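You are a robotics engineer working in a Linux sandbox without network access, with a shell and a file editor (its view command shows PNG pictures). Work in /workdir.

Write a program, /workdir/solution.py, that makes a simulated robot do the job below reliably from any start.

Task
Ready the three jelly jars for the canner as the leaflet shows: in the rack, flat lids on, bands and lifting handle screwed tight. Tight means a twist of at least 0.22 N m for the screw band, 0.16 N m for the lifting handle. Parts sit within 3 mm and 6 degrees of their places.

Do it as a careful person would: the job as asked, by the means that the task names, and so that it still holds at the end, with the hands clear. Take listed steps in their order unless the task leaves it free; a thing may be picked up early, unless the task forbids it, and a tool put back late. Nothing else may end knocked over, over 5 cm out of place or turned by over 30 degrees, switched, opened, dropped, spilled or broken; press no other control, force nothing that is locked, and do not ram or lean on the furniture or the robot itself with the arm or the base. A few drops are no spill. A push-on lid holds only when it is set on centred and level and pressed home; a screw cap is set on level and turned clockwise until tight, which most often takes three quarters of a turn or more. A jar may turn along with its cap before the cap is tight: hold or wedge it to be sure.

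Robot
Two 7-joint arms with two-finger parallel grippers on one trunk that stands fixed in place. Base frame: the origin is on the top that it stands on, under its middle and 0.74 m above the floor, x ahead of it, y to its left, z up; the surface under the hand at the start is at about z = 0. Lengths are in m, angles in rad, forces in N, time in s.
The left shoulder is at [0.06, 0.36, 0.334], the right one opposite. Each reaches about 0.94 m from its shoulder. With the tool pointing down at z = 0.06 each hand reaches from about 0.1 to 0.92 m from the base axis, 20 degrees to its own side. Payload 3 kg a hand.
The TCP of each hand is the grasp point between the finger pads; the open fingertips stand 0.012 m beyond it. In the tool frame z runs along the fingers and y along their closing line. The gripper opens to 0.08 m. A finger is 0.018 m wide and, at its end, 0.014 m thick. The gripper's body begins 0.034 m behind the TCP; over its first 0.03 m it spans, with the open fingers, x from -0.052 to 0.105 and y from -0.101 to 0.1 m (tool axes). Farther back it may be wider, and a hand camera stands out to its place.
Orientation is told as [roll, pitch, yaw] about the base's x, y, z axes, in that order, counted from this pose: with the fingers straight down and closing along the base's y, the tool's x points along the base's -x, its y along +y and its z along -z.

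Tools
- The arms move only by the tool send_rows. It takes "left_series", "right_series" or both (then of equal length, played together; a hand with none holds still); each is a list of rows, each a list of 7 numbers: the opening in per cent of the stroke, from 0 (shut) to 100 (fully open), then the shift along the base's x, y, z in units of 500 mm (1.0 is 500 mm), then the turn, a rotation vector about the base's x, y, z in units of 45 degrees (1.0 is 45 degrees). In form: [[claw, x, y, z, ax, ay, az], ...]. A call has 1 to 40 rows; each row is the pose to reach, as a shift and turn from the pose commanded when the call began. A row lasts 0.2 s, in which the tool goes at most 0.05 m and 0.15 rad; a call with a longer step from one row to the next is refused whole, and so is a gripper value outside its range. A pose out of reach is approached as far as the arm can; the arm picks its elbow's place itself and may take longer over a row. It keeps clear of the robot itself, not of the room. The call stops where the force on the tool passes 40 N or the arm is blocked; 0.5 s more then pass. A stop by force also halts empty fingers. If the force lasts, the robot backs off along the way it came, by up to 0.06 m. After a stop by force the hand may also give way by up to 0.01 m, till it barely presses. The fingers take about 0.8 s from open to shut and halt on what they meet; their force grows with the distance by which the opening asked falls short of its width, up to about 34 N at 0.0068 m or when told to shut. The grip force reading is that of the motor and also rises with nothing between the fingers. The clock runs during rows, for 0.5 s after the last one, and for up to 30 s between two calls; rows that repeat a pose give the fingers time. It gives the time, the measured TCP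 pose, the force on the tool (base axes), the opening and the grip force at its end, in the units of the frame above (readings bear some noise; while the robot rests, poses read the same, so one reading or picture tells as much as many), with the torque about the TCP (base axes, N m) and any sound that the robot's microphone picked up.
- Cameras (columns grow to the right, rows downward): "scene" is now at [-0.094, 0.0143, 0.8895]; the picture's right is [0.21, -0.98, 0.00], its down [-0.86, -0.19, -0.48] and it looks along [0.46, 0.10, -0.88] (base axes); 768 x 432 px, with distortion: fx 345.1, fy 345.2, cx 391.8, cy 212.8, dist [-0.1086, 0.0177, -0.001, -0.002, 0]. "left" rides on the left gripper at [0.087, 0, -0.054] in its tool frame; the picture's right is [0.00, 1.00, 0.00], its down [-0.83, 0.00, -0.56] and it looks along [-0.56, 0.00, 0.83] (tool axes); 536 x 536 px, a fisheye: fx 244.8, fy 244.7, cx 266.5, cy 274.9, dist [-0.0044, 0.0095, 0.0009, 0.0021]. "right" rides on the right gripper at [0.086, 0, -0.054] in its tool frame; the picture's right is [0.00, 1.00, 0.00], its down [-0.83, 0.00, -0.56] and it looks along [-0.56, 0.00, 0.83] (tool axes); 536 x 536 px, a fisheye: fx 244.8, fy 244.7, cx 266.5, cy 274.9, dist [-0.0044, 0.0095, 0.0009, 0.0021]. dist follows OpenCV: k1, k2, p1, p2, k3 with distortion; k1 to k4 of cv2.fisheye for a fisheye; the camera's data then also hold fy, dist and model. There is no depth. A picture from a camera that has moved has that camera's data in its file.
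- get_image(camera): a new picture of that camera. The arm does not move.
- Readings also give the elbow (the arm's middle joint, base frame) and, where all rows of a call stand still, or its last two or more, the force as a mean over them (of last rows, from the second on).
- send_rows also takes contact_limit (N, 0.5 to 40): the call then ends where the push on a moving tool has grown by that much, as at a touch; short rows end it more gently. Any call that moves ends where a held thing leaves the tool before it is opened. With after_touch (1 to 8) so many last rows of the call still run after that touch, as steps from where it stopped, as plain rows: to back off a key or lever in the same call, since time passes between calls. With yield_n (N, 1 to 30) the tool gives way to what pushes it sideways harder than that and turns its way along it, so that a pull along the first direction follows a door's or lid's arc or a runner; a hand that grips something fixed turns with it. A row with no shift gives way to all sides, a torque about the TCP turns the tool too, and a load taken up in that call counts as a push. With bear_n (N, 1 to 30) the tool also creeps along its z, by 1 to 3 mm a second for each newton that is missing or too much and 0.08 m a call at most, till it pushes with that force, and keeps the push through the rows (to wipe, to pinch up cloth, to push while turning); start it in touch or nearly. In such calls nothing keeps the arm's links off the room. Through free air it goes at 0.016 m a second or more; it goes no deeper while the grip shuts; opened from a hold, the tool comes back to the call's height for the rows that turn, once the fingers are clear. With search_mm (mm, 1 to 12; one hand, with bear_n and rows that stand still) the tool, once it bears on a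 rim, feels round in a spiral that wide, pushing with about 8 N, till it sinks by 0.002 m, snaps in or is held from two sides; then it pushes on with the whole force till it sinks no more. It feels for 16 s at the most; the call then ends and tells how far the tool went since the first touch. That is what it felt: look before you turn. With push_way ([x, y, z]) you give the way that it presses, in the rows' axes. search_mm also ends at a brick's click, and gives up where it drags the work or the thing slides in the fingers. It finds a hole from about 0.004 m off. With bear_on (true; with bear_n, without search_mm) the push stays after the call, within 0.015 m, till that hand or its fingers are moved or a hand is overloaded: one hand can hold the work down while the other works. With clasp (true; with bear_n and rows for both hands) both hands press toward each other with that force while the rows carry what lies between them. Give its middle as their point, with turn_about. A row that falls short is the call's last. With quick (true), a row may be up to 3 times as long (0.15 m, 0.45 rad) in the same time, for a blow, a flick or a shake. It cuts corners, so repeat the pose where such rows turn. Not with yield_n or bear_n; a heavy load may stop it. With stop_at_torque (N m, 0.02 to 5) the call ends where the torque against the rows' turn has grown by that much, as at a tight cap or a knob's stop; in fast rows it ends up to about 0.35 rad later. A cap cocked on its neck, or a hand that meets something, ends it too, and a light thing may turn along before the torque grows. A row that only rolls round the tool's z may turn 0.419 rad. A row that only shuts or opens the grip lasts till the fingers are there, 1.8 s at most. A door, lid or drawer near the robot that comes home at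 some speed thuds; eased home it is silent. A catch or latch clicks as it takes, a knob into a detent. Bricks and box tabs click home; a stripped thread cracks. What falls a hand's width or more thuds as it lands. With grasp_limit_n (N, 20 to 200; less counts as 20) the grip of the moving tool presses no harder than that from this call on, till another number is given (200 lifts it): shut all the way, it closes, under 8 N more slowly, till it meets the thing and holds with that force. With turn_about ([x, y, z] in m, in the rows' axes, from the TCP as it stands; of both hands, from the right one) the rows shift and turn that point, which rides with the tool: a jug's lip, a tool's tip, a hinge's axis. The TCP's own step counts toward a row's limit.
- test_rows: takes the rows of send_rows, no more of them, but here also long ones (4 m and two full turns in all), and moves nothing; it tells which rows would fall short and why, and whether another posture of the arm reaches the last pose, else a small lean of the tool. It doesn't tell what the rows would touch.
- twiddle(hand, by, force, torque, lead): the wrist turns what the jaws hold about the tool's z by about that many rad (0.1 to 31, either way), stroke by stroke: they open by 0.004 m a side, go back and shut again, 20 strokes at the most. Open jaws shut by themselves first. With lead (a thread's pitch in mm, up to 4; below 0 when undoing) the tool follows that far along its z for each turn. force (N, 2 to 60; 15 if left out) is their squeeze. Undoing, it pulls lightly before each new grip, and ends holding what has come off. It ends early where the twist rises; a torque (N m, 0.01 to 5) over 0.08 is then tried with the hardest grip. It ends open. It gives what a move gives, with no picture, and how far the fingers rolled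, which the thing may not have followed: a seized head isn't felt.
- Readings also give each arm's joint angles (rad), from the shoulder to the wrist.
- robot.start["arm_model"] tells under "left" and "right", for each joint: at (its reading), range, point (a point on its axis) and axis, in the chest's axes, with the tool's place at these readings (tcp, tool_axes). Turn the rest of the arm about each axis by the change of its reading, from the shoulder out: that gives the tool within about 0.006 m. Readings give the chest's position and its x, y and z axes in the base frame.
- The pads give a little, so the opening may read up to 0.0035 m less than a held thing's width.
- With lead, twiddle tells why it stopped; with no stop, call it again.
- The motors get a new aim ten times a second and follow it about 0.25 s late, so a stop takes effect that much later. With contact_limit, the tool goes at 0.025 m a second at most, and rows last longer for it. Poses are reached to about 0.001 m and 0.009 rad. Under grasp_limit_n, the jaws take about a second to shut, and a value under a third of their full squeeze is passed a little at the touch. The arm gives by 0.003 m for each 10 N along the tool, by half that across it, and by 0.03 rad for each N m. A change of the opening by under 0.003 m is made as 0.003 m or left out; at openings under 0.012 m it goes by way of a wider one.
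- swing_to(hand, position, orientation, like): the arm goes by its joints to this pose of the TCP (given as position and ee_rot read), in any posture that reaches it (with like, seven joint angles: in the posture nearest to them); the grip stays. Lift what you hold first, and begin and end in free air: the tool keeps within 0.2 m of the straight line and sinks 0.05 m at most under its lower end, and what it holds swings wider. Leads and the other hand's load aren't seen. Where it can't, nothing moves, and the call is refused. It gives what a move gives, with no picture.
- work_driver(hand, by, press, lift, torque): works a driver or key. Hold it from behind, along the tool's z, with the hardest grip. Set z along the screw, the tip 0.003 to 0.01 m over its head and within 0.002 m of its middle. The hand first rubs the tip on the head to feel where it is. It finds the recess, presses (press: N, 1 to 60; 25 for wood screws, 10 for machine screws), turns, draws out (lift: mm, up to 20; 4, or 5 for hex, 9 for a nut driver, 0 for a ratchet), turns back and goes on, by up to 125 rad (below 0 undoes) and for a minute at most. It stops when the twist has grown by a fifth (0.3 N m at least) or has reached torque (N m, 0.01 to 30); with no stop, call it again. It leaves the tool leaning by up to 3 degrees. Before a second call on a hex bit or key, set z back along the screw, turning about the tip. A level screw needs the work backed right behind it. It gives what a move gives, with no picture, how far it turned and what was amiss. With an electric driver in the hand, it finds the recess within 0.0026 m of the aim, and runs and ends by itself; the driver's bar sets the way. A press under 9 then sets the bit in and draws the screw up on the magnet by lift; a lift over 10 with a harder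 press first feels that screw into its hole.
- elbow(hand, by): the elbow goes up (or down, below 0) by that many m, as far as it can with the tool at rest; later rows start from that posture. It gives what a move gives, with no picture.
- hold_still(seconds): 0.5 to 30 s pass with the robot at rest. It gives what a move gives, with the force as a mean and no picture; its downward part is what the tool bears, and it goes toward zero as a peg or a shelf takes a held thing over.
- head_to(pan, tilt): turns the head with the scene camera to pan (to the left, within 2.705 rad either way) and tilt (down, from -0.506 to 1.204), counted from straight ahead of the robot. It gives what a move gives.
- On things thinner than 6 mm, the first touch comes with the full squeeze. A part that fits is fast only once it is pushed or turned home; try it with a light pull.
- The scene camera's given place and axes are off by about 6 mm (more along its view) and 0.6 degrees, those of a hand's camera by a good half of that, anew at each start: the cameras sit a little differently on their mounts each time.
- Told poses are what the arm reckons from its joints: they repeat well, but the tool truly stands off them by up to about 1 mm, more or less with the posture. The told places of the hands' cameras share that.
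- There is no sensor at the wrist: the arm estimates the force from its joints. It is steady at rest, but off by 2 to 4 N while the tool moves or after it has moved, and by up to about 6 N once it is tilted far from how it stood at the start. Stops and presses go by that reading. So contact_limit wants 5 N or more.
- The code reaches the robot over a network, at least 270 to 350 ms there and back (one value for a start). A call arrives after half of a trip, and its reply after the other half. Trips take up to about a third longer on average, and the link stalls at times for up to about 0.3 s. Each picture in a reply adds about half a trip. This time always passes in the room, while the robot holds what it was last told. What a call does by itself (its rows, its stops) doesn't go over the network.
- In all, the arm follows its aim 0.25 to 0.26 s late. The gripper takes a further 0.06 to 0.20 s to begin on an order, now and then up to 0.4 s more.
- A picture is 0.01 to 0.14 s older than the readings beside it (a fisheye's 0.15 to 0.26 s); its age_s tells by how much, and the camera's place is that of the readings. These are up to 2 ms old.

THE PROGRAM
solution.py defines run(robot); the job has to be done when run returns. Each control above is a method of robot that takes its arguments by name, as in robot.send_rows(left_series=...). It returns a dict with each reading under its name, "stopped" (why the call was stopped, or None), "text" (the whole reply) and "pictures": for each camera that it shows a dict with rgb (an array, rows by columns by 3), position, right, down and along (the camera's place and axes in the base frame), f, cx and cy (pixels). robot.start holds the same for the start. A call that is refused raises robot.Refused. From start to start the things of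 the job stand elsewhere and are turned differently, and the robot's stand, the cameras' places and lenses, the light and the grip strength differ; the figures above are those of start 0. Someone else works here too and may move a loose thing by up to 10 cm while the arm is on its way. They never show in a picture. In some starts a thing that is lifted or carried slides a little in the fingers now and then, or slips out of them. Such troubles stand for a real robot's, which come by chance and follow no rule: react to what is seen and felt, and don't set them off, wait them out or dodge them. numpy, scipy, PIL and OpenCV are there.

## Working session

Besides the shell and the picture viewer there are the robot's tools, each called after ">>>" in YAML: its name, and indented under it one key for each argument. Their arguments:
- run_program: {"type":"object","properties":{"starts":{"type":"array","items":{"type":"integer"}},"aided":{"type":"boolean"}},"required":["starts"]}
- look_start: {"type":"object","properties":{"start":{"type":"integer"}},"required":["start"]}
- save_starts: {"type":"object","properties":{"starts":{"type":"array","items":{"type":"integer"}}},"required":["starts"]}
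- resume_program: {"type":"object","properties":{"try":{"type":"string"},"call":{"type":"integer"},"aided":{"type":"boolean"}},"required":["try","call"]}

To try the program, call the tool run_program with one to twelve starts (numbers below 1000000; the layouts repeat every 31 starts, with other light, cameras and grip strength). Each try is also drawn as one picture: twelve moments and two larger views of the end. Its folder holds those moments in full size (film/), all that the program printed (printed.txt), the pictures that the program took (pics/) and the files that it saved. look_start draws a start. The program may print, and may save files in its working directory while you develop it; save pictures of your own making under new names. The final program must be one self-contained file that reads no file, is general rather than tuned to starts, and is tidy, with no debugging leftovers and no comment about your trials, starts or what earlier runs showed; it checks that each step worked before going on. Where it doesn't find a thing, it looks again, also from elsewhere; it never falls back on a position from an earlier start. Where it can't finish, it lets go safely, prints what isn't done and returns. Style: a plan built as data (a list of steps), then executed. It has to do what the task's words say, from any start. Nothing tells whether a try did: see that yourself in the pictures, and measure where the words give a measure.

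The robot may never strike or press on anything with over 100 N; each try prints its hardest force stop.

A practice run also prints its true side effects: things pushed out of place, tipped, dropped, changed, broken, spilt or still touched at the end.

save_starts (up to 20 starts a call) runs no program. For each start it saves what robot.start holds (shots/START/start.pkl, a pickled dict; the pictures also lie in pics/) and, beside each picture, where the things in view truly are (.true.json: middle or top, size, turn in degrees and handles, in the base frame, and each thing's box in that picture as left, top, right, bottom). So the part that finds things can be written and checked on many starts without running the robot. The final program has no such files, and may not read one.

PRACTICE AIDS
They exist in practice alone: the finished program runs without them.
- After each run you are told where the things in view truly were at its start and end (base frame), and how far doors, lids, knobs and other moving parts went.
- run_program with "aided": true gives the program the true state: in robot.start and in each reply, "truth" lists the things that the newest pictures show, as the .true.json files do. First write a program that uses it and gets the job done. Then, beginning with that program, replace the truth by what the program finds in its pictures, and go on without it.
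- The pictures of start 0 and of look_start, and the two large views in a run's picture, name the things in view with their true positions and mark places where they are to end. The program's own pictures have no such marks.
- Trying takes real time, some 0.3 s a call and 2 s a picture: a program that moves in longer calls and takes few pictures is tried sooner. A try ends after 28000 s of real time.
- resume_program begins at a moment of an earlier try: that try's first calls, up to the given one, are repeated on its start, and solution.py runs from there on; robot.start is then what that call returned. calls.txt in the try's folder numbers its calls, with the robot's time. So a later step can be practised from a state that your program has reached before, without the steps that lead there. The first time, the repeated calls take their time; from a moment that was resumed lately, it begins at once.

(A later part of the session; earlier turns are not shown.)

```bash
cd /workdir; cat dev/src/60_job.py
```

```text
# --------------------------------------------------------------------------- the work

def way_to_grasp(goals):
    """The tool's way to a grasp and up with the thing; the camera looks from the second pose."""
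    above = lifted(backed(goals, 0.07), hand_points(STROKE)[0])
    return [above, backed(goals, 0.07), backed(goals, 0.04), backed(goals, 0.02), goals,
            shifted(goals, 0.03 * Z), shifted(goals, 0.08 * Z)]


def way_to_release(points):
    """The tool's way down with a load and off again; the camera looks from the first pose."""
    return lambda goals: [lifted(shifted(goals, 0.06 * Z), points), shifted(goals, 0.03 * Z), goals,
                          backed(goals, 0.04), shifted(backed(goals, 0.04), 0.03 * Z)]


class Job:
    """The skills that the plan's steps use."""

    def __init__(self, robot):
        self.robot = robot
        self.failures = (Trouble, robot.Refused, ValueError, IndexError, cv2.error)
        self.world = World(View(robot.start["pictures"]["scene"]))
        self.hands = left, right = Hand(robot, "left", self.world), Hand(robot, "right", self.world)
        left.other, right.other = right, left
        self.hand = left
        self.overviews = []
        self.doubt = None
        self.chance, self.variety = np.random.default_rng(0), 0.0

    def use(self, hand):
        hand.other.park()
        self.hand = hand
        return hand

    def vary(self, costs):
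        """After a failure, other choices get their turn."""
        return costs + self.variety * self.chance.random(np.shape(costs))

    # ---- looking round

    def calibrate(self, hand):
        """Finds how the hand's camera sits on its mount, by the holes of the empty rack."""
        out, views = np.sign(hand.chain.shoulder[1]), []
        middle = spot_rack([View(self.robot.get_image(camera="scene")["pictures"]["scene"])])[0]
        for heading, distance, lean, aside in ((-1.8, 0.25, 0.26, 0.0), (-0.6, 0.34, 0.5, 0.07), (0.0, 0.27, 0.0, 0.0),
                                               (1.1, 0.25, 0.26, 0.0)):
            views += hand.look_from(middle + aside * out * Y, distance, self.vary(heading) * out, lean, 0.4)
        found = calibrate(views, hand.mount, middle)
        if found is None:
            raise Trouble(f"the {hand.side} camera does not see the rack's holes")
        hand.mount, self.world.rack = found
        hand.felt, hand.calibrated = np.median([view.felt for view in views], 0), True

    def overview(self, middle, distance):
        """Pictures of a point from three sides, by the hand on whose side it lies."""
        out = 1.0 if middle[1] > 0.5 * self.world.rack[1, 3] else -1.0
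        hand, turn, views = self.use(self.hands[out < 0.0]), self.vary(0.0), []
        for heading in out * (turn + np.array([0.0, -1.6, -3.1])):
            views += (hand.look_from(middle * (1.0, 1.0, 0.0), distance, heading, 0.15)
                      or hand.look_from(np.array([0.36, 0.8 * middle[1], 0.0]), 0.38, heading, 0.15))
        if len(views) < 2:
            raise Trouble("there is no place to look from")
        return views

    def survey(self):
        """Looks over the whole table."""
        world, views = self.world, {}
        for hand in self.hands:
            if not hand.calibrated:
                self.calibrate(self.use(hand))
            out = np.sign(hand.chain.shoulder[1])
            middle = np.array([0.35, world.rack[1, 3] + 0.23 * out, 0.0])
            views[hand] = middle, self.overview(middle, 0.4)
        self.overviews = [view for _, some in views.values() for view in some]
        if world.leaflet is None:
            world.measure_table(self.overviews)
        if not world.measure_fixtures(self.overviews):
            raise Trouble("the boards or the leaflet do not show")
        for middle, some in views.values():
            world.search(some, middle, 0.31)

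    def look_again(self, middle):
        """Looks closely round a point where something went otherwise than planned."""
        views = self.overview(np.array([np.clip(middle[0], 0.26, 0.48), middle[1], 0.0]), 0.3)
        if np.linalg.norm(middle - self.world.rack[:3, 3]) < 0.25:
            self.world.review_rack(views)
        self.world.search(views, middle * (1.0, 1.0, 0.0), 0.22)

    # ---- planning

    def plan_release(self, hand, kind, grip, seats, costs, without):
        """The best Move that brings a thing, held in that way, to one of the seats."""
        opening = kind.width(inverse(grip)) + 0.013
        points = np.vstack([hand_points(opening)[0], carry(grip, kind.points())])
        return hand.plan(seats @ inverse(grip), self.vary(costs), way_to_release(points), opening, without)

    def plan_placing(self, hand, thing, grip, place):
        seats = frame(self.world.seat(thing.kind, place)) @ spin(Z, circle(24))
        return self.plan_release(hand, thing.kind, grip, seats, np.zeros(len(seats)), [thing] + self.world.stack(place))

    def plan_setting_down(self, hand, thing, grip):
        """The best Move that leaves a thing on bare felt, upright if it can stand."""
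        kind, (spots, room) = thing.kind, self.world.free_spots(self.overviews, [thing])
        leans = np.array([side * lean for lean in kind.rests for side in (-1.0, 1.0)])
        rests = spin(Y, np.radians(leans))
        rests = shifted(rests, -kind.lowest(rests)[:, None] * Z)
        drop = np.maximum(0.003 - carry(rests @ inverse(grip), hand_points(STROKE)[0])[..., 2].min(-1), 0.0)
        rests, leans = shifted(rests, drop[:, None] * Z)[drop < 0.006], np.abs(leans[drop < 0.006]) - min(kind.rests)
        far = np.linalg.norm((spots - thing.middle)[:, :2], axis=1)
        across = np.maximum(-spots[:, 1] * np.sign(hand.chain.shoulder[1]), 0.0)
        spot_costs = 4.0 * far + 8.0 * across + 40.0 * (0.12 - room) + 10.0 * np.abs(spots[:, 0] - 0.38)
        if not len(spots) or not len(rests):
            return None
        best = [np.argmin(np.linalg.norm(spots - spot, axis=1)) for spot in peaks(-spot_costs, spots, 20, 0.06)]
        seats = frame(spots[best])[:, None, None] @ spin(Z, circle(12))[:, None] @ rests
        costs = np.broadcast_to(spot_costs[best, None, None] + 0.1 * leans, seats.shape[:3])
        return self.plan_release(hand, kind, grip, seats.reshape(-1, 4, 4), costs.ravel(), [thing])

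    def plan_grasp(self, thing, place):
        """The best Move to a grasp with which the thing can go to its place or, with none given, to a free spot."""
        kind, stance = thing.kind, facing(thing.pose, np.cross(Z, thing.pose[:3, 2]))
        grips, costs = kind.holds(place is None)
        widths = np.array([kind.width(grip) for grip in grips])
        goals = (stance @ spin(Z, circle(24)))[None] @ grips[:, None]
        tilt = np.pi - tilt_of(goals)
        costs = self.vary(costs[:, None] + 1.5 * tilt ** 2 + 3.0 * np.abs(goals[..., 2, 1]))
        costs[(tilt > 1.15) | (np.abs(goals[..., 2, 1]) > 0.5)] = np.inf
        ease = costs.copy()
        for width in np.unique(widths):
            usable = np.isfinite(costs) & (widths == width)[:, None]
            ease[usable] += self.hand.tightness(goals[usable], width + 0.011, [thing])
        found = []
        for k in np.argsort(ease.min(1))[:np.isfinite(ease.min(1)).sum()]:
            if len(found) >= 4 and ease[k].min() > ease.min() + 0.5 or len(found) >= 10:
                break
            for hand in self.hands:
                onward = (self.plan_setting_down(hand, thing, inverse(grips[k])) if place is None
                          else self.plan_placing(hand, thing, inverse(grips[k]), place))
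                for room, extra in ((0.02, 0.0), (0.011, 1.5)) if onward else ():
                    move = hand.plan(goals[k], costs[k] + extra, way_to_grasp, widths[k] + room, [thing])
                    if move:
                        found.append(move._replace(cost=move.cost + onward.cost, grip=inverse(grips[k])))
                        log("     option", hand.side, describe(inverse(grips[k])), "open %.3f cost %.1f + %.1f" % (move.opening, move.cost, onward.cost))  # dev
        return min(found, key=lambda move: move.cost, default=None)

    # ---- taking and putting

    def approach(self, move):
        """Brings the open hand to where it sees the thing before its fingers."""
        hand = self.use(move.hand)
        hand.set_fingers(move.opening)
        if not hand.travel(move.q):
            raise Trouble(f"the {hand.side} arm has no clear way")
        if np.linalg.norm(twist(hand.pose, move.way[1])[0]) > 0.005:
            hand.glide(move.way[1])
        return hand

    def take(self, thing, move):
        """Grasps a thing and lifts it. Tells False if a closer look shows that the grasp has no room."""
        kind, before = thing.kind, thing.pose
        self.doubt = thing.middle
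        hand = self.approach(move)
        self.world.refine(thing, hand.look())
        goal = facing(thing.pose, before[:3, 1]) @ inverse(before) @ move.way[4]
        if not np.isfinite(hand.tightness(goal[None], move.opening, [thing], slack=0.0005)[0]):
            hand.rise()
            return False
        hand.glide(backed(goal, 0.055))
        hand.reach(goal)
        hand.shut_on(kind, inverse(move.grip))
        hand.held, hand.held_width = thing, hand.width
        hand.grip = shifted(move.grip, (inverse(hand.pose) @ goal)[:3, 3] * (1.0, 0.0, 1.0))
        self.world.things.remove(thing)
        hand.rise(0.03)
        return True

    def hover(self, hand, move):
        """Carries the held thing to above its goal and sees how it sits in the fingers. Gives the view."""
        if move is None or not hand.travel(move.q):
            raise Trouble(f"the {hand.side} arm has no way to put the {hand.held.kind.name} down")
        view = hand.look()
        hand.follow_slip(view)
        return hand.past_load(view)

    def set_down(self, hand):
        """Leaves the held thing on a free spot."""
        thing = hand.held
        for _ in range(2):
            move, before = self.plan_setting_down(hand, thing, hand.grip), hand.grip
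            self.hover(hand, move)
            if np.linalg.norm(before - hand.grip) < 0.1:
                break
        goal = shifted(move.way[2], -thing.kind.lowest(move.way[2] @ hand.grip) * Z)
        self.doubt = goal[:3, 3]
        hand.glide(shifted(goal, 0.012 * Z), 0.02)
        hand.bear(6.0, 0.012)
        thing.pose = hand.pose @ hand.grip
        self.world.things.append(thing)
        hand.let_go()
        hand.rise()

    def aim(self, hand, place):
        """From above its place, the tool's pose that puts the held thing level onto it."""
        thing, world, found = hand.held, self.world, False
        for _ in range(4):
            view = self.hover(hand, self.plan_placing(hand, thing, hand.grip, place))
            if not (world.locate_place([view], place) or found):
                views = hand.look_from(world.rack[:3, 3], 0.3, 0.0, 0.15, 1.6)
                found = bool(views) and world.locate_place(views, place)
                if not found:
                    raise Trouble(f"the place for the {thing.kind.name} does not show")
                continue
            now = hand.pose @ hand.grip
            goal = frame(world.seat(thing.kind, place)) @ inverse(along(now[:3, 3], now[:3, 2])) @ hand.pose
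            shift, turn = twist(hand.pose, goal)
            if (np.linalg.norm(shift[:2]) < 0.02 and np.linalg.norm(turn) < 0.2
                    and np.isfinite(hand.tightness(goal[None], hand.width + 0.012, world.stack(place), 0.001)[0])):
                return goal
        raise Trouble(f"the {thing.kind.name} cannot be lined up with its place")

    def seat(self, hand, place):
        """Lowers the held thing into its place, feeling for it if it comes to rest too high."""
        kind = hand.held.kind
        for aside in kind.asides:
            goal = self.aim(hand, place)
            above = shifted(goal, kind.way_in * Z + aside * np.cross(goal[:3, 1], Z))
            hand.glide(above, 0.015)
            hand.glide(above)
            check(kind.name + " over its place", hand.pose @ hand.grip)  # dev
            hand.bear(8.0, kind.way_in)
            log("     high", hand.pose[2, 3] - goal[2, 3])  # dev
            if kind.search and hand.pose[2, 3] - goal[2, 3] > 0.003:
                hand.bear(8.0, kind.way_in, search_mm=kind.search)
                log("     high after search", hand.pose[2, 3] - goal[2, 3])  # dev
            if -0.007 < hand.pose[2, 3] - goal[2, 3] < kind.leeway:
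                return
            hand.rise(0.06)
        raise Trouble(f"the {kind.name} does not go down into its place")

    def fetch(self, kind, place):
        """Picks up a thing of that kind. Gives the hand, or None if something had to be set down elsewhere first."""
        world = self.world
        if not world.loose(kind):
            self.survey()
        blockers = world.in_the_way(kind, place)
        things = sorted(world.loose(kind), key=lambda thing: self.vary(
            tilt_of(thing.pose) + np.linalg.norm(thing.middle - world.rack[:3, 3])))
        if not things:
            raise Trouble(f"no {kind.name} shows on the table")
        choices = [(thing, goal) for goal in (place, None) for thing in things]
        for thing, goal in [(thing, goal) for thing, goal in choices if thing in blockers or not blockers] + [
                (thing, None) for thing in blockers]:
            for _ in range(3):
                log("PLAN", kind.name, thing.middle, "tilt %.0f" % np.degrees(tilt_of(thing.pose)), goal)  # dev
                move = self.plan_grasp(thing, goal)
                if move is None:
                    break
                if self.take(thing, move):
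                    if goal is not None:
                        return move.hand
                    self.set_down(move.hand)
                    return None
        self.doubt = (blockers or things)[0].middle
        raise Trouble(f"there is no room to grasp a {kind.name}")

    def put(self, kind, place):
        """Step: a thing of that kind goes to its place, and is seen to sit there."""
        hand = next((hand for hand in self.hands if hand.held), None) or self.fetch(kind, place)
        if hand is None:
            return
        thing, self.doubt = hand.held, self.world.rack[:3, 3]
        self.world.turned[place], self.world.tight[place] = 0.0, False
        self.seat(hand, place)
        thing.pose = frame((*(hand.pose @ hand.grip)[:2, 3], kind.seat))
        self.world.things.append(thing)
        hand.let_go()
        hand.rise(0.02)
        thing.place = place
        if not self.world.still_placed(thing, [hand.look()]):
            thing.place = None
            raise Trouble(f"the {kind.name} does not sit in its place")
        self.doubt = None

    # ---- screwing

    def screwing_moves(self, hand, thing):
        """Moves to a grasp from above with the wrist wound back; the elbow swings in a stroke and needs room too."""
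        kind, without = thing.kind, self.world.stack(thing.place)
        goals = frame(thing.middle) @ spin(Z, circle(48)) @ kind.from_above
        opening, solids = kind.width(kind.from_above) + 0.014, hand.surroundings(without)
        if not np.isfinite(hand.tightness(goals, opening, without, 0.002)).all():
            return
        halfway = (hand.chain.low[6] + hand.chain.high[6]) / 2.0 + np.linspace(-0.06, 0.06, 13)
        for cost, k, q in hand.rank(goals, self.vary(np.zeros(len(goals))), solids, halfway)[:4]:
            back, ahead = (hand.rolled(q, goals[k], sense, solids) for sense in (-1.0, 1.0))
            stroke = np.array(back[::-1] + [q] + ahead)
            way = way_to_grasp(spin(Z, ROLL_STEP * len(back), thing.middle) @ goals[k])
            above = hand.follow(stroke[0], way[2::-1], solids)
            if len(above) == 3 and len(stroke) > 8:
                cost += 2.0 * ROLL_STEP * (27 - len(stroke)) + 60.0 * max(0.05 - hand.arm_gap(stroke, solids).min(), 0.0)
                log("     screwing", hand.side, len(stroke), "%.1f" % cost, hand.arm_gap(stroke, solids).min(), stroke[0].round(2), stroke[-1].round(2))  # dev
                yield Move(cost, hand, way, above[-1], opening)

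    def close_on(self, hand, thing):
        """Takes hold of a placed band or handle from above."""
        kind = thing.kind
        goal = facing(shifted(kind.from_above, thing.middle), hand.pose[:3, 1])
        if hand.pose[2, 3] > goal[2, 3] + 0.03:
            hand.glide(backed(goal, 0.025))
        hand.reach(goal)
        hand.shut_on(kind, kind.from_above)

    def release(self, hand, thing):
        """Eases off and opens. The rack has followed the hand."""
        world = self.world
        hand.press(0.0)
        world.move_rack(shifted(world.rack, (hand.pose[:3, 3] - thing.middle) * (1.0, 1.0, 0.0)))
        thing.pose[2, 3] = world.height(thing.kind, thing.place)
        hand.set_fingers(thing.kind.width(thing.kind.from_above) + 0.014)

    def room_to_screw(self, hand, thing, sense, least):
        """How far the hand can turn on. It grips anew if that is too little, or if the pads have slid down."""
        slid = self.world.height(thing.kind, thing.place) + thing.kind.thread.grip - hand.pose[2, 3]
        if hand.room_to_roll(sense) < least or slid > 0.004:
            self.release(hand, thing)
            hand.roll(-sense * hand.room_to_roll(-sense), 0.4)
            self.close_on(hand, thing)
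        room = hand.room_to_roll(sense)
        if room < least:
            raise Trouble(f"there is no room to turn the {thing.kind.name}")
        return room

    def run_along(self, hand, thing, by):
        """One quick stroke under a light press. Tells whether the thing went up or down as its thread should take it."""
        world, place, sense = self.world, thing.place, np.sign(by)
        room = self.room_to_screw(hand, thing, sense, min(abs(by) + 1.0, 1.4))
        hand.bear(12.0)
        height, due = hand.pose[2, 3], world.height(thing.kind, place)
        world.turned[place] += hand.roll(sense * min(room, abs(by)), 0.35, bear_n=12.0, stop_at_torque=0.35)
        check_turn(hand, world.turned[place])  # dev
        due -= world.height(thing.kind, place)
        return due < 0.002 or height - hand.pose[2, 3] > 0.4 * due

    def bear_down_and_turn(self, hand, thing, by, **options):
        """A slow turn under a press that keeps the jar or the rack from turning along. Tells whether it was stopped."""
        for share in (1.08, 1.03, 0.98):
            self.room_to_screw(hand, thing, 1.0, by)
            force = min(thing.kind.thread.press, share * hand.squeeze)
            hand.press(force)
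            if hand.push > force - 4.0:
                break
        self.world.turned[thing.place] += hand.roll(-0.03, 0.05) + hand.roll(by, 0.05, **options)
        check_turn(hand, self.world.turned[thing.place])  # dev
        return bool(hand.stopped)

    def screw_down(self, hand, thing):
        """Runs the thread down and turns on till the twist has stopped the hand twice running, then a little more.
        Gives what is amiss, if anything."""
        turned, place, thread = self.world.turned, thing.place, thing.kind.thread
        for _ in range(16):
            if turned[place] < thread.turn - 0.3:
                follows = self.run_along(hand, thing, thread.turn - 0.2 - turned[place])
                if not follows or hand.stopped and turned[place] < thread.turn - 1.0 and all(
                        self.bear_down_and_turn(hand, thing, 0.3, stop_at_torque=0.2) for _ in range(3)):
                    self.turn_back(hand, thing)
                    return "bound before it was home"
        for _ in range(8):
            if all(self.bear_down_and_turn(hand, thing, 0.3, stop_at_torque=0.2) for _ in range(2)):
                if not self.bear_down_and_turn(hand, thing, thread.beyond + max(thread.turn - turned[place], 0.0)):
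                    return None
        return "does not come tight"

    def turn_back(self, hand, thing):
        """Undoes a thread till it sits loose and level again."""
        turned, place = self.world.turned, thing.place
        for _ in range(8):
            if turned[place] > -0.5:
                self.run_along(hand, thing, -1.0 - turned[place])
        turned[place] = 0.0

    def tighten(self, kind, place):
        """Step: the band or handle is screwed tight, and is seen to sit in its place."""
        world, thing = self.world, self.world.placed(kind, place)
        self.doubt = thing.middle
        moves = [move for hand in self.hands for move in self.screwing_moves(hand, thing)]
        if not moves:
            raise Trouble(f"there is no room to turn the {kind.name}")
        hand = self.approach(min(moves, key=lambda move: move.cost + 2.0 * (move.hand is not self.hand)))
        if not world.still_placed(thing, [hand.look()]):
            raise Trouble(f"the {kind.name} does not sit in its place")
        self.close_on(hand, thing)
        amiss = self.screw_down(hand, thing)
        self.release(hand, thing)
        hand.rise(0.07)
        if amiss:
            raise Trouble(f"the {kind.name} {amiss}")
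        world.tight[place] = True
        if not world.still_placed(thing, [hand.look()]):
            raise Trouble(f"the {kind.name} does not show in its place")
        self.doubt = None

    # ---- carrying out the plan

    def is_done(self, step):
        thing = self.world.placed(step.kind, step.place)
        return thing is not None and (self.world.tight[step.place] or step.action is not Job.tighten)

    def clear_hand(self):
        """After a failure: the hand gets clear of things, and sets down what it still holds."""
        hand = self.hand
        if not hand.held:
            if hand.opening == 0.0 and hand.width > 0.008:
                hand.set_fingers(min(hand.width + 0.014, STROKE))
            if carry(hand.pose, hand.outline())[:, 2].min() < 0.14:
                hand.glide(backed(hand.pose, 0.04), 0.02, 0.03)
        hand.rise(0.01)
        if hand.held:
            self.set_down(hand)

    def next_step(self, plan):
        """The first step that is not done, after looking at whatever is in doubt; None if all is seen to be done."""
        if self.world.leaflet is None:
            self.survey()
        if self.doubt is not None:
            self.clear_hand()
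            self.look_again(self.doubt)
            self.doubt = None
        if all(map(self.is_done, plan)):
            self.world.review_rack(self.overview(self.world.rack[:3, 3], 0.3))
        return next((step for step in plan if not self.is_done(step)), None)

    def carry_out(self, plan):
        """Works through the plan. Gives the steps that are not done."""
        for hand in self.hands:
            hand.rise(max(0.37 - hand.pose[2, 3], 0.0))
            hand.rest = hand.q
        attempts = 0
        while attempts < MOST_ATTEMPTS and max(hand.clock for hand in self.hands) < MOST_SECONDS:
            attempts += 1
            try:
                step = self.next_step(plan)
                if step is None:
                    break
                log("STEP", step.words)  # dev
                step.action(self, step.kind, step.place)
                if self.is_done(step):
                    attempts, self.variety = 0, 0.0
            except self.failures as trouble:
                print("Trying again:", trouble)
                log("TROUBLE", trouble, "" if isinstance(trouble, Trouble) else __import__("traceback").format_exc())  # dev
                self.variety = 0.4 * attempts
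        for finish in (self.clear_hand, self.hand.park, self.hand.other.park):
            try:
                finish()
            except self.failures as trouble:
                print("While clearing the hands:", trouble)
        return [step for step in plan if not self.is_done(step)]


# --------------------------------------------------------------------------- the plan

Step = namedtuple("Step", "action kind place words")

MOST_ATTEMPTS, MOST_SECONDS = 7, 2400.0
MOST_SECONDS = 1400.0  # dev
PLAN = (
    [Step(Job.put, JAR, cup, f"jar {cup + 1} into the rack") for cup in range(3)]
    + [Step(Job.put, LID, cup, f"flat lid onto jar {cup + 1}") for cup in range(3)]
    + [step for cup in range(3) for step in (Step(Job.put, BAND, cup, f"screw band onto jar {cup + 1}"),
                                             Step(Job.tighten, BAND, cup, f"screw band of jar {cup + 1} tight"))]
    + [Step(Job.put, HANDLE, STUD, "lifting handle onto the stud"),
       Step(Job.tighten, HANDLE, STUD, "lifting handle tight")]
)


def run(robot):
    robot = Spy(robot)  # dev
    undone = Job(robot).carry_out(PLAN)
    print("Not done: " + "; ".join(step.words for step in undone) if undone else "The jars are ready for the canner.")
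```

```bash
cd /workdir; cat dev/src/05_const.py dev/src/36_things.py dev/src/40_world.py
```

```text
# --------------------------------------------------------------------------- sizes (m)

STROKE = 0.08
ROW_SHIFT, ROW_TURN = 0.5, np.pi / 4.0
FELT_CHROMA = (-0.08, -0.33)
RACK_RADIUS, RACK_FLOOR, CUP_SPREAD, CUP_RIM, HOLE_SPREAD = 0.086, 0.003, 0.0522, 0.026, 0.0161
BOARD_TOP, PEDESTAL_TOP = 0.012, 0.027
CARRY_HEIGHT = 0.085
ARM_GIVE = 0.00033

# --------------------------------------------------------------------------- the things and how they look

def leaning(tilt, count):
    """Axes that lean by tilt degrees, all round."""
    return list(ring(np.sin(np.radians(tilt)), np.cos(np.radians(tilt)), count))


class Area:
    """The part of the table that is searched: round a point, and not under the leaflet."""

    def __init__(self, middle, radius, leaflet, rack):
        self.middle, self.radius, self.leaflet, self.rack = middle, radius, leaflet, rack

    def holds(self, points):
        local = np.abs(carry(inverse(self.leaflet), points))
        return ((np.linalg.norm((points - self.middle)[..., :2], axis=-1) < self.radius) & (points[..., 0] > 0.09)
                & ((local[..., 0] > LEAFLET.depth) | (local[..., 1] > LEAFLET.width)))

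    def clear_of_rack(self, points):
        return (np.linalg.norm((points - self.rack[:3, 3])[..., :2], axis=-1) > RACK_RADIUS) | (points[..., 2] > 0.06)

    def sheet(self, height, step):
        return sheet(self.middle - self.radius - 0.04, self.middle + self.radius + 0.04, height, step)

    def peaks(self, score, points, count, apart, least):
        return peaks(score * self.holds(points), points, count, apart, least)


def grip_of(pitch, height):
    """The tool's pose on a thing: over its axis, leaned about the closing line."""
    return frame(np.multiply.outer(height, Z)) @ spin(Y, pitch) @ frame(axes=TOOL_DOWN)


# The height of a thing's middle when it is screwed home, the height above that at which it is gripped, the press (N)
# that keeps what is under it from turning along, the turn (rad) till it is home, and the further turn that tightens it.
Thread = namedtuple("Thread", "home grip press turn beyond")


class Kind:
    """A turned part: its frame lies in its middle, with z toward the end that belongs on top."""

    name, count = "", 3
    parts = ()                # the cylinders that make it up: radius, bottom, top
    grips = ()                # heights of the grasp point above its middle, the best first
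    spare_grips = ()          # more of them, good enough to move it to a better spot
    shorts = (0.0,)           # how far the grasp point may stay short of its axis, for the fingertips' sake
    pitches = (0, 0)          # the tool's lean (degrees) against its axis with which it can be put in place
    pitch_cost = 1.5
    rests = ()                # leans (degrees) with which it can be let go on the table, the best first
    seat = 0.0                # height of its middle as it is put in place
    way_in = 0.0              # how far above that it is still clear of everything
    play = 0.0                # how far off centre it may then be
    leeway = 0.005            # how much higher than planned the hand may end, as the thing may have slid in it
    search = 3.0              # how far (mm) it may feel round for its place
    asides = (0.0,) * 3       # how far aside each attempt to put it in place aims, as it may have pivoted in the hand
    thread = None
    least_fit = 0.5
    contrast = None

    @property
    def bottom(self):
        return self.parts[0][1]

    @property
    def from_above(self):
        return grip_of(0.0, self.thread.grip)

    def solids(self, pose):
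        return [Solid(pose @ frame((low + high) / 2.0 * Z), (radius, (high - low) / 2.0))
                for radius, low, high in self.parts]

    def points(self):
        return np.vstack([ring(radius, height, 12) for radius, low, high in self.parts
                          for height in np.linspace(low, high, int((high - low) / 0.02) + 2)])

    def width(self, tool):
        """What the fingers span with the tool at this pose in the thing's frame."""
        radius, low, high = min(self.parts, key=lambda part: max(part[1] - tool[2, 3], tool[2, 3] - part[2]))
        return high - low if abs(tool[2, 1]) > 0.7 else 2.0 * radius

    def holds(self, only_to_move):
        """The tool's poses on the thing in which the pads alone touch it, and a cost for each."""
        heights = np.array(self.grips + (self.spare_grips if only_to_move else ()))
        pitches = np.arange(-176, 180, 8) if only_to_move else np.arange(self.pitches[0], self.pitches[1] + 1, 4)
        pitch, choice, short = grid(np.radians(pitches), np.arange(len(heights)), self.shorts).T
        tools = backed(grip_of(pitch, heights[choice.astype(int)]), short[:, None])
        costs = 4.0 * np.minimum(np.abs(pitch), 0.2) + self.pitch_cost * pitch ** 2 + 0.7 * choice + 2e4 * short ** 2
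        fingers = carry(tools, np.array([hand_points(self.width(tool) + 0.004)[0] for tool in tools]))
        clear = clearance(fingers, self.solids(frame())) > 0.0015
        clear &= carry(inverse(tools), self.points())[..., 2].min(-1) > -0.031
        return tools[clear], costs[clear]

    def lowest(self, pose):
        return carry(pose, self.points())[..., 2].min(-1)

    def fit(self, views, poses, **options):
        return best_fit(views, self, poses, **options)

    def settle(self, views, pose, hiders):
        """A thing that nearly stands on the table, a board or a pedestal does so exactly, if that fits as well."""
        level = min((0.0, BOARD_TOP, PEDESTAL_TOP), key=lambda top: abs(pose[2, 3] + self.bottom - top))
        tilt, off = np.degrees(tilt_of(pose)), abs(pose[2, 3] + self.bottom - level)
        if tilt > 16.0 or off > 0.007:
            return pose
        standing, score = fit(views, self, frame((*pose[:2, 3], level - self.bottom)), (0.004, 0.002, 0.0015), sliding, hiders)
        return standing if tilt < 12.0 and off < 0.005 or score > agreement(views, self, pose, hiders) - 0.06 else pose


class Jar(Kind):
    name = "jar"
    parts = ((0.027, -0.031, 0.016), (0.0225, 0.016, 0.031))
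    grips, spare_grips, pitches, rests = (0.012, 0.006), (0.0,), (-16, 16), (0, 8, 15, 90)
    seat, way_in, play, asides = 0.034, 0.03, 0.012, (0.0, 0.003, -0.003)
    least_fit = 0.45
    jelly = ((0.0, -0.0275), (0.021, -0.0275), (0.024, -0.0245), (0.024, 0.0115), (0.0204, 0.018), (0.0204, 0.0235),
             (0.0, 0.0235))
    contrast = staticmethod(step_of((0.65, -1.0, 0.3), 0.12))

    def outline(self, eye):
        """The jelly through the glass and, seen from above, its brighter top inside the mouth."""
        body = silhouette(self.jelly, eye)
        slant = np.degrees(angle_between(eye, Z))
        if slant > 60.0:
            return body
        near = circle_edge(0.0201, 0.031)[0] @ unit(eye * (1.0, 1.0, 0.0)) / 0.0201
        top = join(part_of(circle_edge(0.0204, 0.0235), near < 0.0), part_of(circle_edge(0.0201, 0.031), near > 0.35))
        return top if slant < 18.0 else join(top, part_of(body, body[0][:, 2] < 0.012))

    def guesses(self, views, area):
        points = np.array([area.sheet(height, 0.003) for height in (0.035, 0.06)])
        score = np.array([ring_mean(seen(views, "jelly", layer), 0.0, 0.024, 0.003) for layer in points])
        return [[along(spot * (1.0, 1.0, 0.85), axis) for axis in [Z] + leaning(25, 4) + leaning(90, 8)]
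                for spot in area.peaks(score, points, 5, 0.045, 0.3)]

    def fit(self, views, poses, **options):
        """The jelly narrows toward the mouth; both ways round are tried."""
        found = best_fit(views, self, poses, **options)
        flipped = best_fit(views, self, [found[0] @ spin(X, np.pi, -0.002 * Z)], **options)
        log("     jar ways", found[1], flipped[1])  # dev
        return max(found, flipped, key=lambda f: f[1] + 0.08 * f[0][2, 2])


class Lid(Kind):
    name = "lid"
    parts = ((0.0245, -0.0025, 0.0025),)
    grips, spare_grips, pitches, rests = (0.0103,), (0.005, 0.0), (-8, 8), (0, 15, 30, 45)
    seat, way_in, play, leeway = 0.065, 0.008, 0.0024, 0.003

    @staticmethod
    def contrast(inner, outer):
        """Gold against anything else, or glare against something darker."""
        glare = ramp(inner[..., 1], 200.0, 245.0) * (inner - outer)[..., 1] / 50.0
        return np.maximum(step_of((0.15, 0.75, -1.6), 0.2)(inner, outer), glare)

    def outline(self, eye):
        return silhouette(((0.0, -0.0005), (0.0246, -0.0005), (0.0246, 0.002), (0.0, 0.002)), eye)

    def holds(self, only_to_move):
        """Where the hand has to lean over a lid that lies flat, the lower corners of the fingertips take it."""
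        tools, costs = super().holds(only_to_move)
        pitch = np.radians([-32.0, -24.0, -16.0, 16.0, 24.0, 32.0])
        corners = grip_of(pitch, 0.0) @ frame(np.outer(np.sign(pitch), 0.0075 * X) - 0.0108 * Z)
        return np.vstack([tools, corners]), np.append(costs, 3.0 + 3.0 * np.abs(pitch))

    def guesses(self, views, area):
        points = np.array([area.sheet(height, 0.003) for height in (0.005, 0.017, 0.03, 0.048, 0.067)])
        gold = [seen(views, "gold", layer) for layer in points]
        score = np.array([ring_mean(g, 0.0, 0.023, 0.003) - 2.0 * ring_mean(g, 0.028, 0.04, 0.003) for g in gold])
        return [[along(spot, axis) for axis in [Z] + leaning(25, 4)] for spot in area.peaks(score, points, 5, 0.04, 0.2)]


class Band(Kind):
    name = "band"
    parts = ((0.028, -0.0075, 0.0075),)
    grips, spare_grips, pitches, rests = (0.006, 0.009), (0.0,), (-8, 8), (0, 15, 30, 45, 90)
    seat, way_in, play, leeway, asides = 0.068, 0.015, 0.008, 0.004, (0.0, 0.002, -0.002)
    thread = Thread(home=0.062, grip=0.008, press=30.0, turn=7.9, beyond=0.45)
    least_fit = 0.55
    contrast = staticmethod(step_of((-0.3, 0.0, 1.0), 0.15))

    def outline(self, eye):
        return join(circle_edge(0.0274, 0.0068), circle_edge(0.0183, 0.0068, -1.0, 36))

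    def guesses(self, views, area):
        points = np.array([area.sheet(height, 0.002) for height in (0.015, 0.027, 0.042, 0.058, 0.075)])
        grey = [seen(views, "grey", layer) for layer in points]
        score = np.array([ring_mean(g, 0.018, 0.027, 0.002) - 0.5 * ring_mean(g, 0.0, 0.012, 0.002)
                          - ring_mean(g, 0.033, 0.04, 0.002) for g in grey])
        return [[along(spot - 0.007 * axis, axis) for axis in [Z] + leaning(20, 6)]
                for spot in area.peaks(score, points, 6, 0.035, 0.15)]


class BandOnJar(Band):
    """Over the rack, a band's rim differs from what is behind it in little more than brightness."""

    least_fit = 0.65

    @staticmethod
    def contrast(inner, outer):
        return np.maximum(Band.contrast(inner, outer), 0.7 * any_step(inner, outer))


class Handle(Kind):
    name, count = "handle", 1
    parts = ((0.0065, -0.06, 0.038), (0.017, 0.038, 0.06))
    grips, spare_grips, pitches, rests = (0.049,), (0.02, 0.0, -0.02, -0.04, -0.052), (-88, 8), (85,)
    shorts, pitch_cost = (0.0, 0.005, 0.008), 5.0
    seat, way_in, play, search, asides = 0.076, 0.018, 0.01, 0.0, (0.0, 0.0045, -0.0045, 0.009, -0.009)
    thread = Thread(home=0.072, grip=0.05, press=18.0, turn=25.05, beyond=0.15)
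    least_fit = 0.45
    shape = ((0.0, -0.06), (0.006, -0.06), (0.006, 0.038), (0.013, 0.0381), (0.0165, 0.042), (0.0165, 0.056),
             (0.013, 0.06), (0.0, 0.06))
    contrast = staticmethod(any_step)

    def outline(self, eye):
        return silhouette(self.shape, eye)

    def holds(self, only_to_move):
        """To draw it out of a corner, the fingertips may also span the knob's length, just above the tube."""
        tools, costs = super().holds(only_to_move)
        if not only_to_move:
            return tools, costs
        ends = backed(grip_of(np.pi / 2.0, self.grips[0]), 0.0205) @ spin(Z, np.radians([-90.0, 90.0]))
        return np.vstack([tools, ends]), np.append(costs, (9.0, 9.0))

    def likeness(self, views, poses):
        """How much the colours at each pose are those of a dark knob on a lighter metal tube."""
        knob = carry(poses, np.vstack([ring(0.009, height, 8) for height in (0.044, 0.049, 0.054)]))
        tube = carry(poses, np.linspace(-0.055, 0.03, 10)[:, None] * Z)
        darker = seen(views, "light", tube).mean(-1) - seen(views, "light", knob).mean(-1)
        metal = 1.0 - seen(views, "felt", tube).mean(-1)
        return ramp(seen(views, "dark", knob).mean(-1), 0.4, 0.85) * ramp(metal, 0.2, 0.7) * ramp(darker, -0.1, 0.3)

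    def guesses(self, views, area):
        found = []
        for height, axes in ((0.024, leaning(81, 90)), (0.088, leaning(85, 90)), (0.121, [Z])):
            points = area.sheet(height, 0.003)
            dark = seen(views, "dark", points)
            knobs = ring_mean(dark, 0.0, 0.013, 0.003) - 0.5 * ring_mean(dark, 0.024, 0.034, 0.003)
            for knob in area.peaks(knobs * area.clear_of_rack(points), points, 6 if height < 0.05 else 2, 0.025, 0.35):
                poses = np.array([along(knob - 0.049 * axis, axis) for axis in axes])
                tubes = [seen(views, "plain", carry(poses, np.linspace(-0.055, 0.03, 10)[:, None] * Z)
                              + aside * np.cross(Z, axes)[:, None]).mean(-1) for aside in (0.0, -0.014, 0.014)]
                score = self.likeness(views, poses) * (0.3 + tubes[0] - 0.4 * (tubes[1] + tubes[2]))
                if score.max() > 0.05:
                    found.append([shifted(poses[np.argmax(score)], rise * Z) for rise in (0.0, -0.006, 0.006)])
        return found

    def fit(self, views, poses, **options):
        pose, score = best_fit(views, self, poses, **options)
        return pose, score * self.likeness(views, pose)


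JAR, LID, BAND, HANDLE = KINDS = Jar(), Lid(), Band(), Handle()
LOOK_IN_PLACE = {JAR: JAR, LID: LID, BAND: BandOnJar(), HANDLE: HANDLE}


# --------------------------------------------------------------------------- what stands on the table

TABLE = block((-1.0, -2.0, -1.0), (2.0, 2.0, 0.0))
TRAVEL_FLOOR = block((-1.0, -2.0, -1.0), (2.0, 2.0, CARRY_HEIGHT - 0.005))
MAST = capsule(np.zeros(3), np.array([-0.1, 0.0, 0.9]), 0.06)
TRUNK = swollen([MAST], 0.1)
STUD = 3


class Trouble(Exception):
    """A step did not work out as planned."""


class Thing:
    """One jar, lid, band or handle; place is its cup, or the stud, once it is there."""

    def __init__(self, kind, pose, views, score):
        self.kind, self.pose, self.views, self.score = kind, pose, views, score
        self.place = None

    @property
    def middle(self):
        return self.pose[:3, 3]


class World:
    """Everything that the pictures have shown so far."""

    def __init__(self, scene):
        self.rack = frame(spot_rack([scene])[0])
        self.far = self.left = 0.0
        self.measure_table([scene])
        self.boards, self.leaflet, self.pedestals = {}, None, []
        self.things = []
        self.turned, self.tight = [0.0] * (STUD + 1), [False] * (STUD + 1)

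    def measure_table(self, views):
        self.far = table_edge(views, self.rack, X, self.rack[0, 3] + 0.34)
        self.left = table_edge(views, self.rack, Y, max(self.rack[1, 3] + 0.4, 0.5))

    def measure_fixtures(self, views):
        """Finds the boards and the leaflet; tells whether all of them showed."""
        low, high = (0.05, self.rack[1, 3] - 0.6), (self.far, self.left)
        boards = {board: board.find(views, low, high) for board in (JAR_BOARD, LID_BOARD)}
        leaflet, score = LEAFLET.find(views, self.rack)
        log("fixtures", [(p[:2, 3], s) for p, s in boards.values()], leaflet[:2, 3], score)  # dev
        if min(score, *(found[1] for found in boards.values())) < 0.25:
            return False
        self.boards, self.leaflet = {board: found[0] for board, found in boards.items()}, leaflet
        return True

    def room(self):
        """The walls at the table's far and left edges, with the window sill and the breaker box."""
        far, left = self.far, self.left
        return [MAST, block((far, -2.0, 0.0), (far + 1.0, 2.0, 2.0)),
                block((far - 0.05, -2.0, 0.2), (far + 1.0, left - 0.7, 2.0)),
                block((-1.0, left, 0.0), (2.0, left + 1.0, 2.0)),
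                block((far - 0.58, left - 0.085, 0.47), (far - 0.24, left + 1.0, 2.0)),
                block((far - 0.56, left - 0.115, 0.65), (far - 0.49, left + 1.0, 0.82))]

    def ground(self):
        return [TABLE] + [board.solids(pose)[0] for board, pose in self.boards.items()]

    def standing(self, without=()):
        """What stands on the table; until that is known, the room that it may take up."""
        if self.leaflet is None:
            return [block((0.1, -2.0, 0.0), (2.0, 2.0, 0.125)), block((self.rack[0, 3] + 0.2, -2.0, 0.0), (2.0, 2.0, 0.27))]
        solids = RACK.solids(self.rack) + LEAFLET.solids(self.leaflet) + self.pedestals
        solids += [solid for board, pose in self.boards.items() for solid in board.solids(pose)[1:]]
        return solids + [solid for thing in self.things if thing not in without for solid in thing.kind.solids(thing.pose)]

    def solids(self, without=()):
        return self.ground() + self.room() + self.standing(without)

    # ---- the rack and what is in it

    def placed(self, kind, place):
        return next((thing for thing in self.things if thing.kind is kind and thing.place == place), None)

    def loose(self, kind):
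        return [thing for thing in self.things if thing.kind is kind and thing.place is None]

    def stack(self, place):
        return [thing for kind in KINDS for thing in [self.placed(kind, place)] if thing]

    def seat(self, kind, place):
        """Where a thing's middle belongs as it is put in place."""
        below = [thing for thing in self.stack(place) if KINDS.index(thing.kind) < KINDS.index(kind)]
        spot = below[-1].middle if below else carry(self.rack, np.vstack([CUPS, np.zeros(3)]))[place]
        return np.array([*spot[:2], kind.seat])

    def height(self, kind, place):
        """How high a placed thing's middle is, by how far it has been screwed down."""
        thread = kind.thread
        return np.interp(self.turned[place], (0.0, thread.turn), (kind.seat, thread.home)) if thread else kind.seat

    def move_rack(self, pose):
        for thing in self.things:
            if thing.place is not None:
                thing.pose = pose @ inverse(self.rack) @ thing.pose
        self.rack = pose

    def cup_colours(self, views, racks, cup):
        """How much of a cup's mouth shows jelly, and how much a lid, for each pose of the rack."""
        return [seen(views, name, carry(racks, CUPS[cup] + ring(0.015, height, 16))).mean(-1)
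                for name, height in (("jelly", 0.0545), ("gold", 0.064))]

    def locate_rack(self, views):
        """Finds the rack again by its rim, and its turn by what its cups hold; tells whether it shows."""
        before = self.rack
        for wide in (False, True):
            if wide:
                middle = spot_rack(views, before[:3, 3] - 0.24, before[:3, 3] + 0.24)[0]
                self.move_rack(frame(middle, before[:3, :3]))
            pose, score = fit(views, RACK, self.rack, motions=sliding, hiders=self.standing())
            log("     rack rim", (pose[:2, 3] - before[:2, 3]) * 1000, score)  # dev
            if score > 0.4:
                break
        else:
            self.move_rack(before)
            return False
        turns = np.radians(np.arange(-60.0, 60.0, 1.0))
        poses, score = pose @ spin(Z, turns), -0.7 * np.abs(turns)
        for cup in range(3):
            if self.placed(JAR, cup):
                score += np.maximum(*self.cup_colours(views, poses, cup))
            else:
                light = [seen(views, "light", carry(poses, (HOLES[cup][:, None] + ring(radius, 0.0, 4)).reshape(-1, 3)))
                         for radius in (0.0015, 0.0055)]
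                score += np.clip(3.0 * (light[1] - light[0]) * (np.minimum(*light) > 0.0), -1.0, 1.0).mean(-1)
        log("     rack turn", np.degrees(turns[np.argmax(score)]), score.max())  # dev
        pose = poses[np.argmax(score)]
        empty = [cup for cup in range(3) if not self.placed(JAR, cup)]
        self.move_rack(fit_holes(views, pose, empty) if empty else pose)
        check("rack", self.rack)  # dev
        return True

    def hiders_of(self, thing):
        """What may hide part of a placed thing."""
        own = [other for other in self.stack(thing.place) if KINDS.index(other.kind) <= KINDS.index(thing.kind)]
        return RACK.solids(self.rack)[2:] + [
            solid for other in self.things if other not in own for solid in other.kind.solids(other.pose)]

    def locate_stack(self, views, cup):
        """Finds the top of what stands in a cup exactly; tells whether it is there."""
        stack = self.stack(cup)
        top, look = stack[-1], LOOK_IN_PLACE[stack[-1].kind]
        pose, score = slide_onto(views, look, top.pose, self.hiders_of(top))
        log("     stack", cup, top.kind.name, (pose[:2, 3] - top.middle[:2]) * 1000, score)  # dev
        check(top.kind.name, pose)  # dev
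        if score < 0.8 * look.least_fit:
            return False
        for thing in stack:
            thing.pose = frame((*pose[:2, 3], thing.middle[2]))
        return True

    def locate_place(self, views, place):
        """Finds an empty cup, the stud, or the top of what stands in a cup; tells whether the views show it."""
        if not self.stack(place):
            return self.locate_rack(views)
        return self.locate_stack(views, place) or self.locate_rack(views) and self.locate_stack(views, place)

    def still_placed(self, thing, views):
        """Whether the views show a placed thing sitting level on what is under it; its place is made exact."""
        kind, look, hiders = thing.kind, LOOK_IN_PLACE[thing.kind], self.hiders_of(thing)
        level, score = slide_onto(views, look, thing.pose, hiders)
        tipped, tipped_score = fit(views, look, level, (0.004, 0.003, 0.002, 0.0015), tipping, hiders)
        off = level[:2, 3] - self.seat(kind, thing.place)[:2]
        log("     placed?", kind.name, "off", off * 1000, "moved", (level[:2, 3] - thing.middle[:2]) * 1000, "score %.2f tipped %.2f tilt %.1f" % (score, tipped_score, np.degrees(tilt_of(tipped))))  # dev
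        check(kind.name, level)  # dev
        askew = tilt_of(tipped) > np.radians(5.5) and tipped_score > score + 0.12
        if askew or score < 0.8 * look.least_fit or np.linalg.norm(off) > kind.play:
            return False
        for each in self.stack(thing.place) if kind is BAND else [thing]:
            each.pose = frame((*level[:2, 3], each.middle[2]))
        return True

    def review_rack(self, views):
        """Whatever no longer shows in its place is no longer counted as being there."""
        if not self.locate_rack(views):
            raise Trouble("the rack does not show")
        for cup in range(3):
            jelly, gold = self.cup_colours(views, self.rack, cup)
            log("     cup", cup, jelly, gold)  # dev
            for thing in self.stack(cup)[::-1]:
                shows = {JAR: jelly + gold > 0.3, LID: gold > 0.5 * jelly + 0.15}.get(thing.kind, True)
                if shows and (self.locate_stack(views, cup) or thing.kind is not BAND):
                    break
                self.things.remove(thing)
        for handle in self.stack(STUD):
            if not self.still_placed(handle, views):
                self.things.remove(handle)

    def in_the_way(self, kind, place):
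        """The loose things that lie on a place or close by it."""
        column = self.seat(kind, place) + np.linspace(kind.bottom, 0.1, 12)[:, None] * Z
        return [thing for thing in self.things if thing.place is None
                and clearance(column, thing.kind.solids(thing.pose)) < kind.parts[0][0] + 0.006]

    def adopt(self, thing, views):
        """Counts a thing as placed if it sits level where one of its kind belongs next."""
        kind, pose = thing.kind, thing.pose
        for place in [STUD] if kind is HANDLE else range(3):
            off = thing.middle - self.seat(kind, place)
            if len(self.stack(place)) == KINDS.index(kind) % STUD and np.linalg.norm(off) < 0.015 and tilt_of(pose) < 0.3:
                thing.place, thing.pose = place, frame((*pose[:2, 3], self.height(kind, place)))
                if self.still_placed(thing, views):
                    return
                thing.place, thing.pose = None, pose

    # ---- loose things

    def refine(self, thing, view):
        """Makes a loose thing's pose exact by a close view."""
        kind, views = thing.kind, thing.views[-4:] + [view]
        hiders = self.hiders() + [
            solid for other in self.things if other is not thing for solid in other.kind.solids(other.pose)]
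        near = slide_onto([view], kind, thing.pose, hiders)[0]
        pose = kind.settle(views, best_fit(views, kind, [thing.pose, near], hiders=hiders)[0], hiders)
        exact, score = fit([view], kind, pose, (0.003, 0.002, 0.0015), sliding, hiders)
        log("     near", kind.name, (near[:2, 3] - thing.middle[:2]) * 1000, (pose[:3, 3] - thing.middle) * 1000, (exact - pose)[:2, 3] * 1000, "%.2f" % score)  # dev
        if score < 0.75 * kind.least_fit or np.linalg.norm(exact - pose) > 0.003:
            raise Trouble(f"the {kind.name} is not where it was seen")
        thing.pose, thing.views = exact, views
        check(kind.name, thing.pose)  # dev

    def hiders(self):
        return LEAFLET.solids(self.leaflet) + [solid for board, pose in self.boards.items() for solid in board.solids(pose)]

    def unmoved(self, thing, views):
        pose, score = fit(views, thing.kind, thing.pose, (0.005, 0.003, 0.002), sliding, self.hiders())
        return score > thing.kind.least_fit and np.linalg.norm(pose[:3, 3] - thing.middle) < 0.003

    def search(self, views, middle, radius):
        """Brings what is known of the loose things round a point up to date; one at that point is measured anew."""
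        area, hiders = Area(middle, radius, self.leaflet, self.rack), self.hiders()
        old = [thing for thing in self.things if thing.place is None and area.holds(thing.middle[None])[0]
               and not (np.linalg.norm((thing.middle - middle)[:2]) > 0.03 and self.unmoved(thing, views))]
        self.things = [thing for thing in self.things if thing not in old]
        for kind in KINDS:
            guesses = kind.guesses(views, area) + [[thing.pose] for thing in old if thing.kind is kind]
            for pose, score in sorted((kind.fit(views, poses, hiders=hiders) for poses in guesses), key=lambda f: -f[1]):
                rivals = [thing for thing in self.things if thing.kind is kind]
                apart = min((np.linalg.norm(thing.middle - pose[:3, 3]) for thing in rivals), default=1.0)
                log("   found", kind.name, pose[:3, 3], "tilt %.0f" % np.degrees(tilt_of(pose)), "%.2f" % score, "apart %.3f" % apart)  # dev
                if score < kind.least_fit or apart < 0.025:
                    continue
                pose = kind.settle(views, pose, hiders)
                if clearance(carry(pose, kind.points()), LEAFLET.solids(self.leaflet) + [TABLE]) < -0.007:
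                    continue
                if len(rivals) == kind.count:
                    weakest = min(rivals, key=lambda thing: thing.score + (thing.place is not None))
                    if weakest.place is not None or score < weakest.score + 0.03:
                        continue
                    self.things.remove(weakest)
                thing = Thing(kind, pose, views, score)
                self.things.append(thing)
                self.adopt(thing, views)
                check(kind.name, thing.pose)  # dev
        for lid in self.loose(LID):
            if abs(lid.middle[2] + LID.bottom - PEDESTAL_TOP) < 1e-4 and clearance(lid.middle[None], self.pedestals) > 0.01:
                self.pedestals.append(Solid(frame(lid.middle * (1.0, 1.0, 0.0)), (0.017, PEDESTAL_TOP - 0.001)))

    def free_spots(self, views, without=()):
        """Points of bare felt, each with the room that it has round it."""
        spots = grid(np.arange(0.16, 0.56, 0.035), self.rack[1, 3] + np.arange(-0.49, 0.5, 0.035), (0.0,))
        bare = seen(views, "felt", spots[:, None] + np.vstack([ring(0.02, 0.0, 6), ring(0.045, 0.0, 12)])).mean(-1)
        room = clearance(spots[:, None] + 0.008 * Z, self.solids(without)[1:], most=0.12)
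        return spots[(bare > 0.85) & (room > 0.05)], room[(bare > 0.85) & (room > 0.05)]
```

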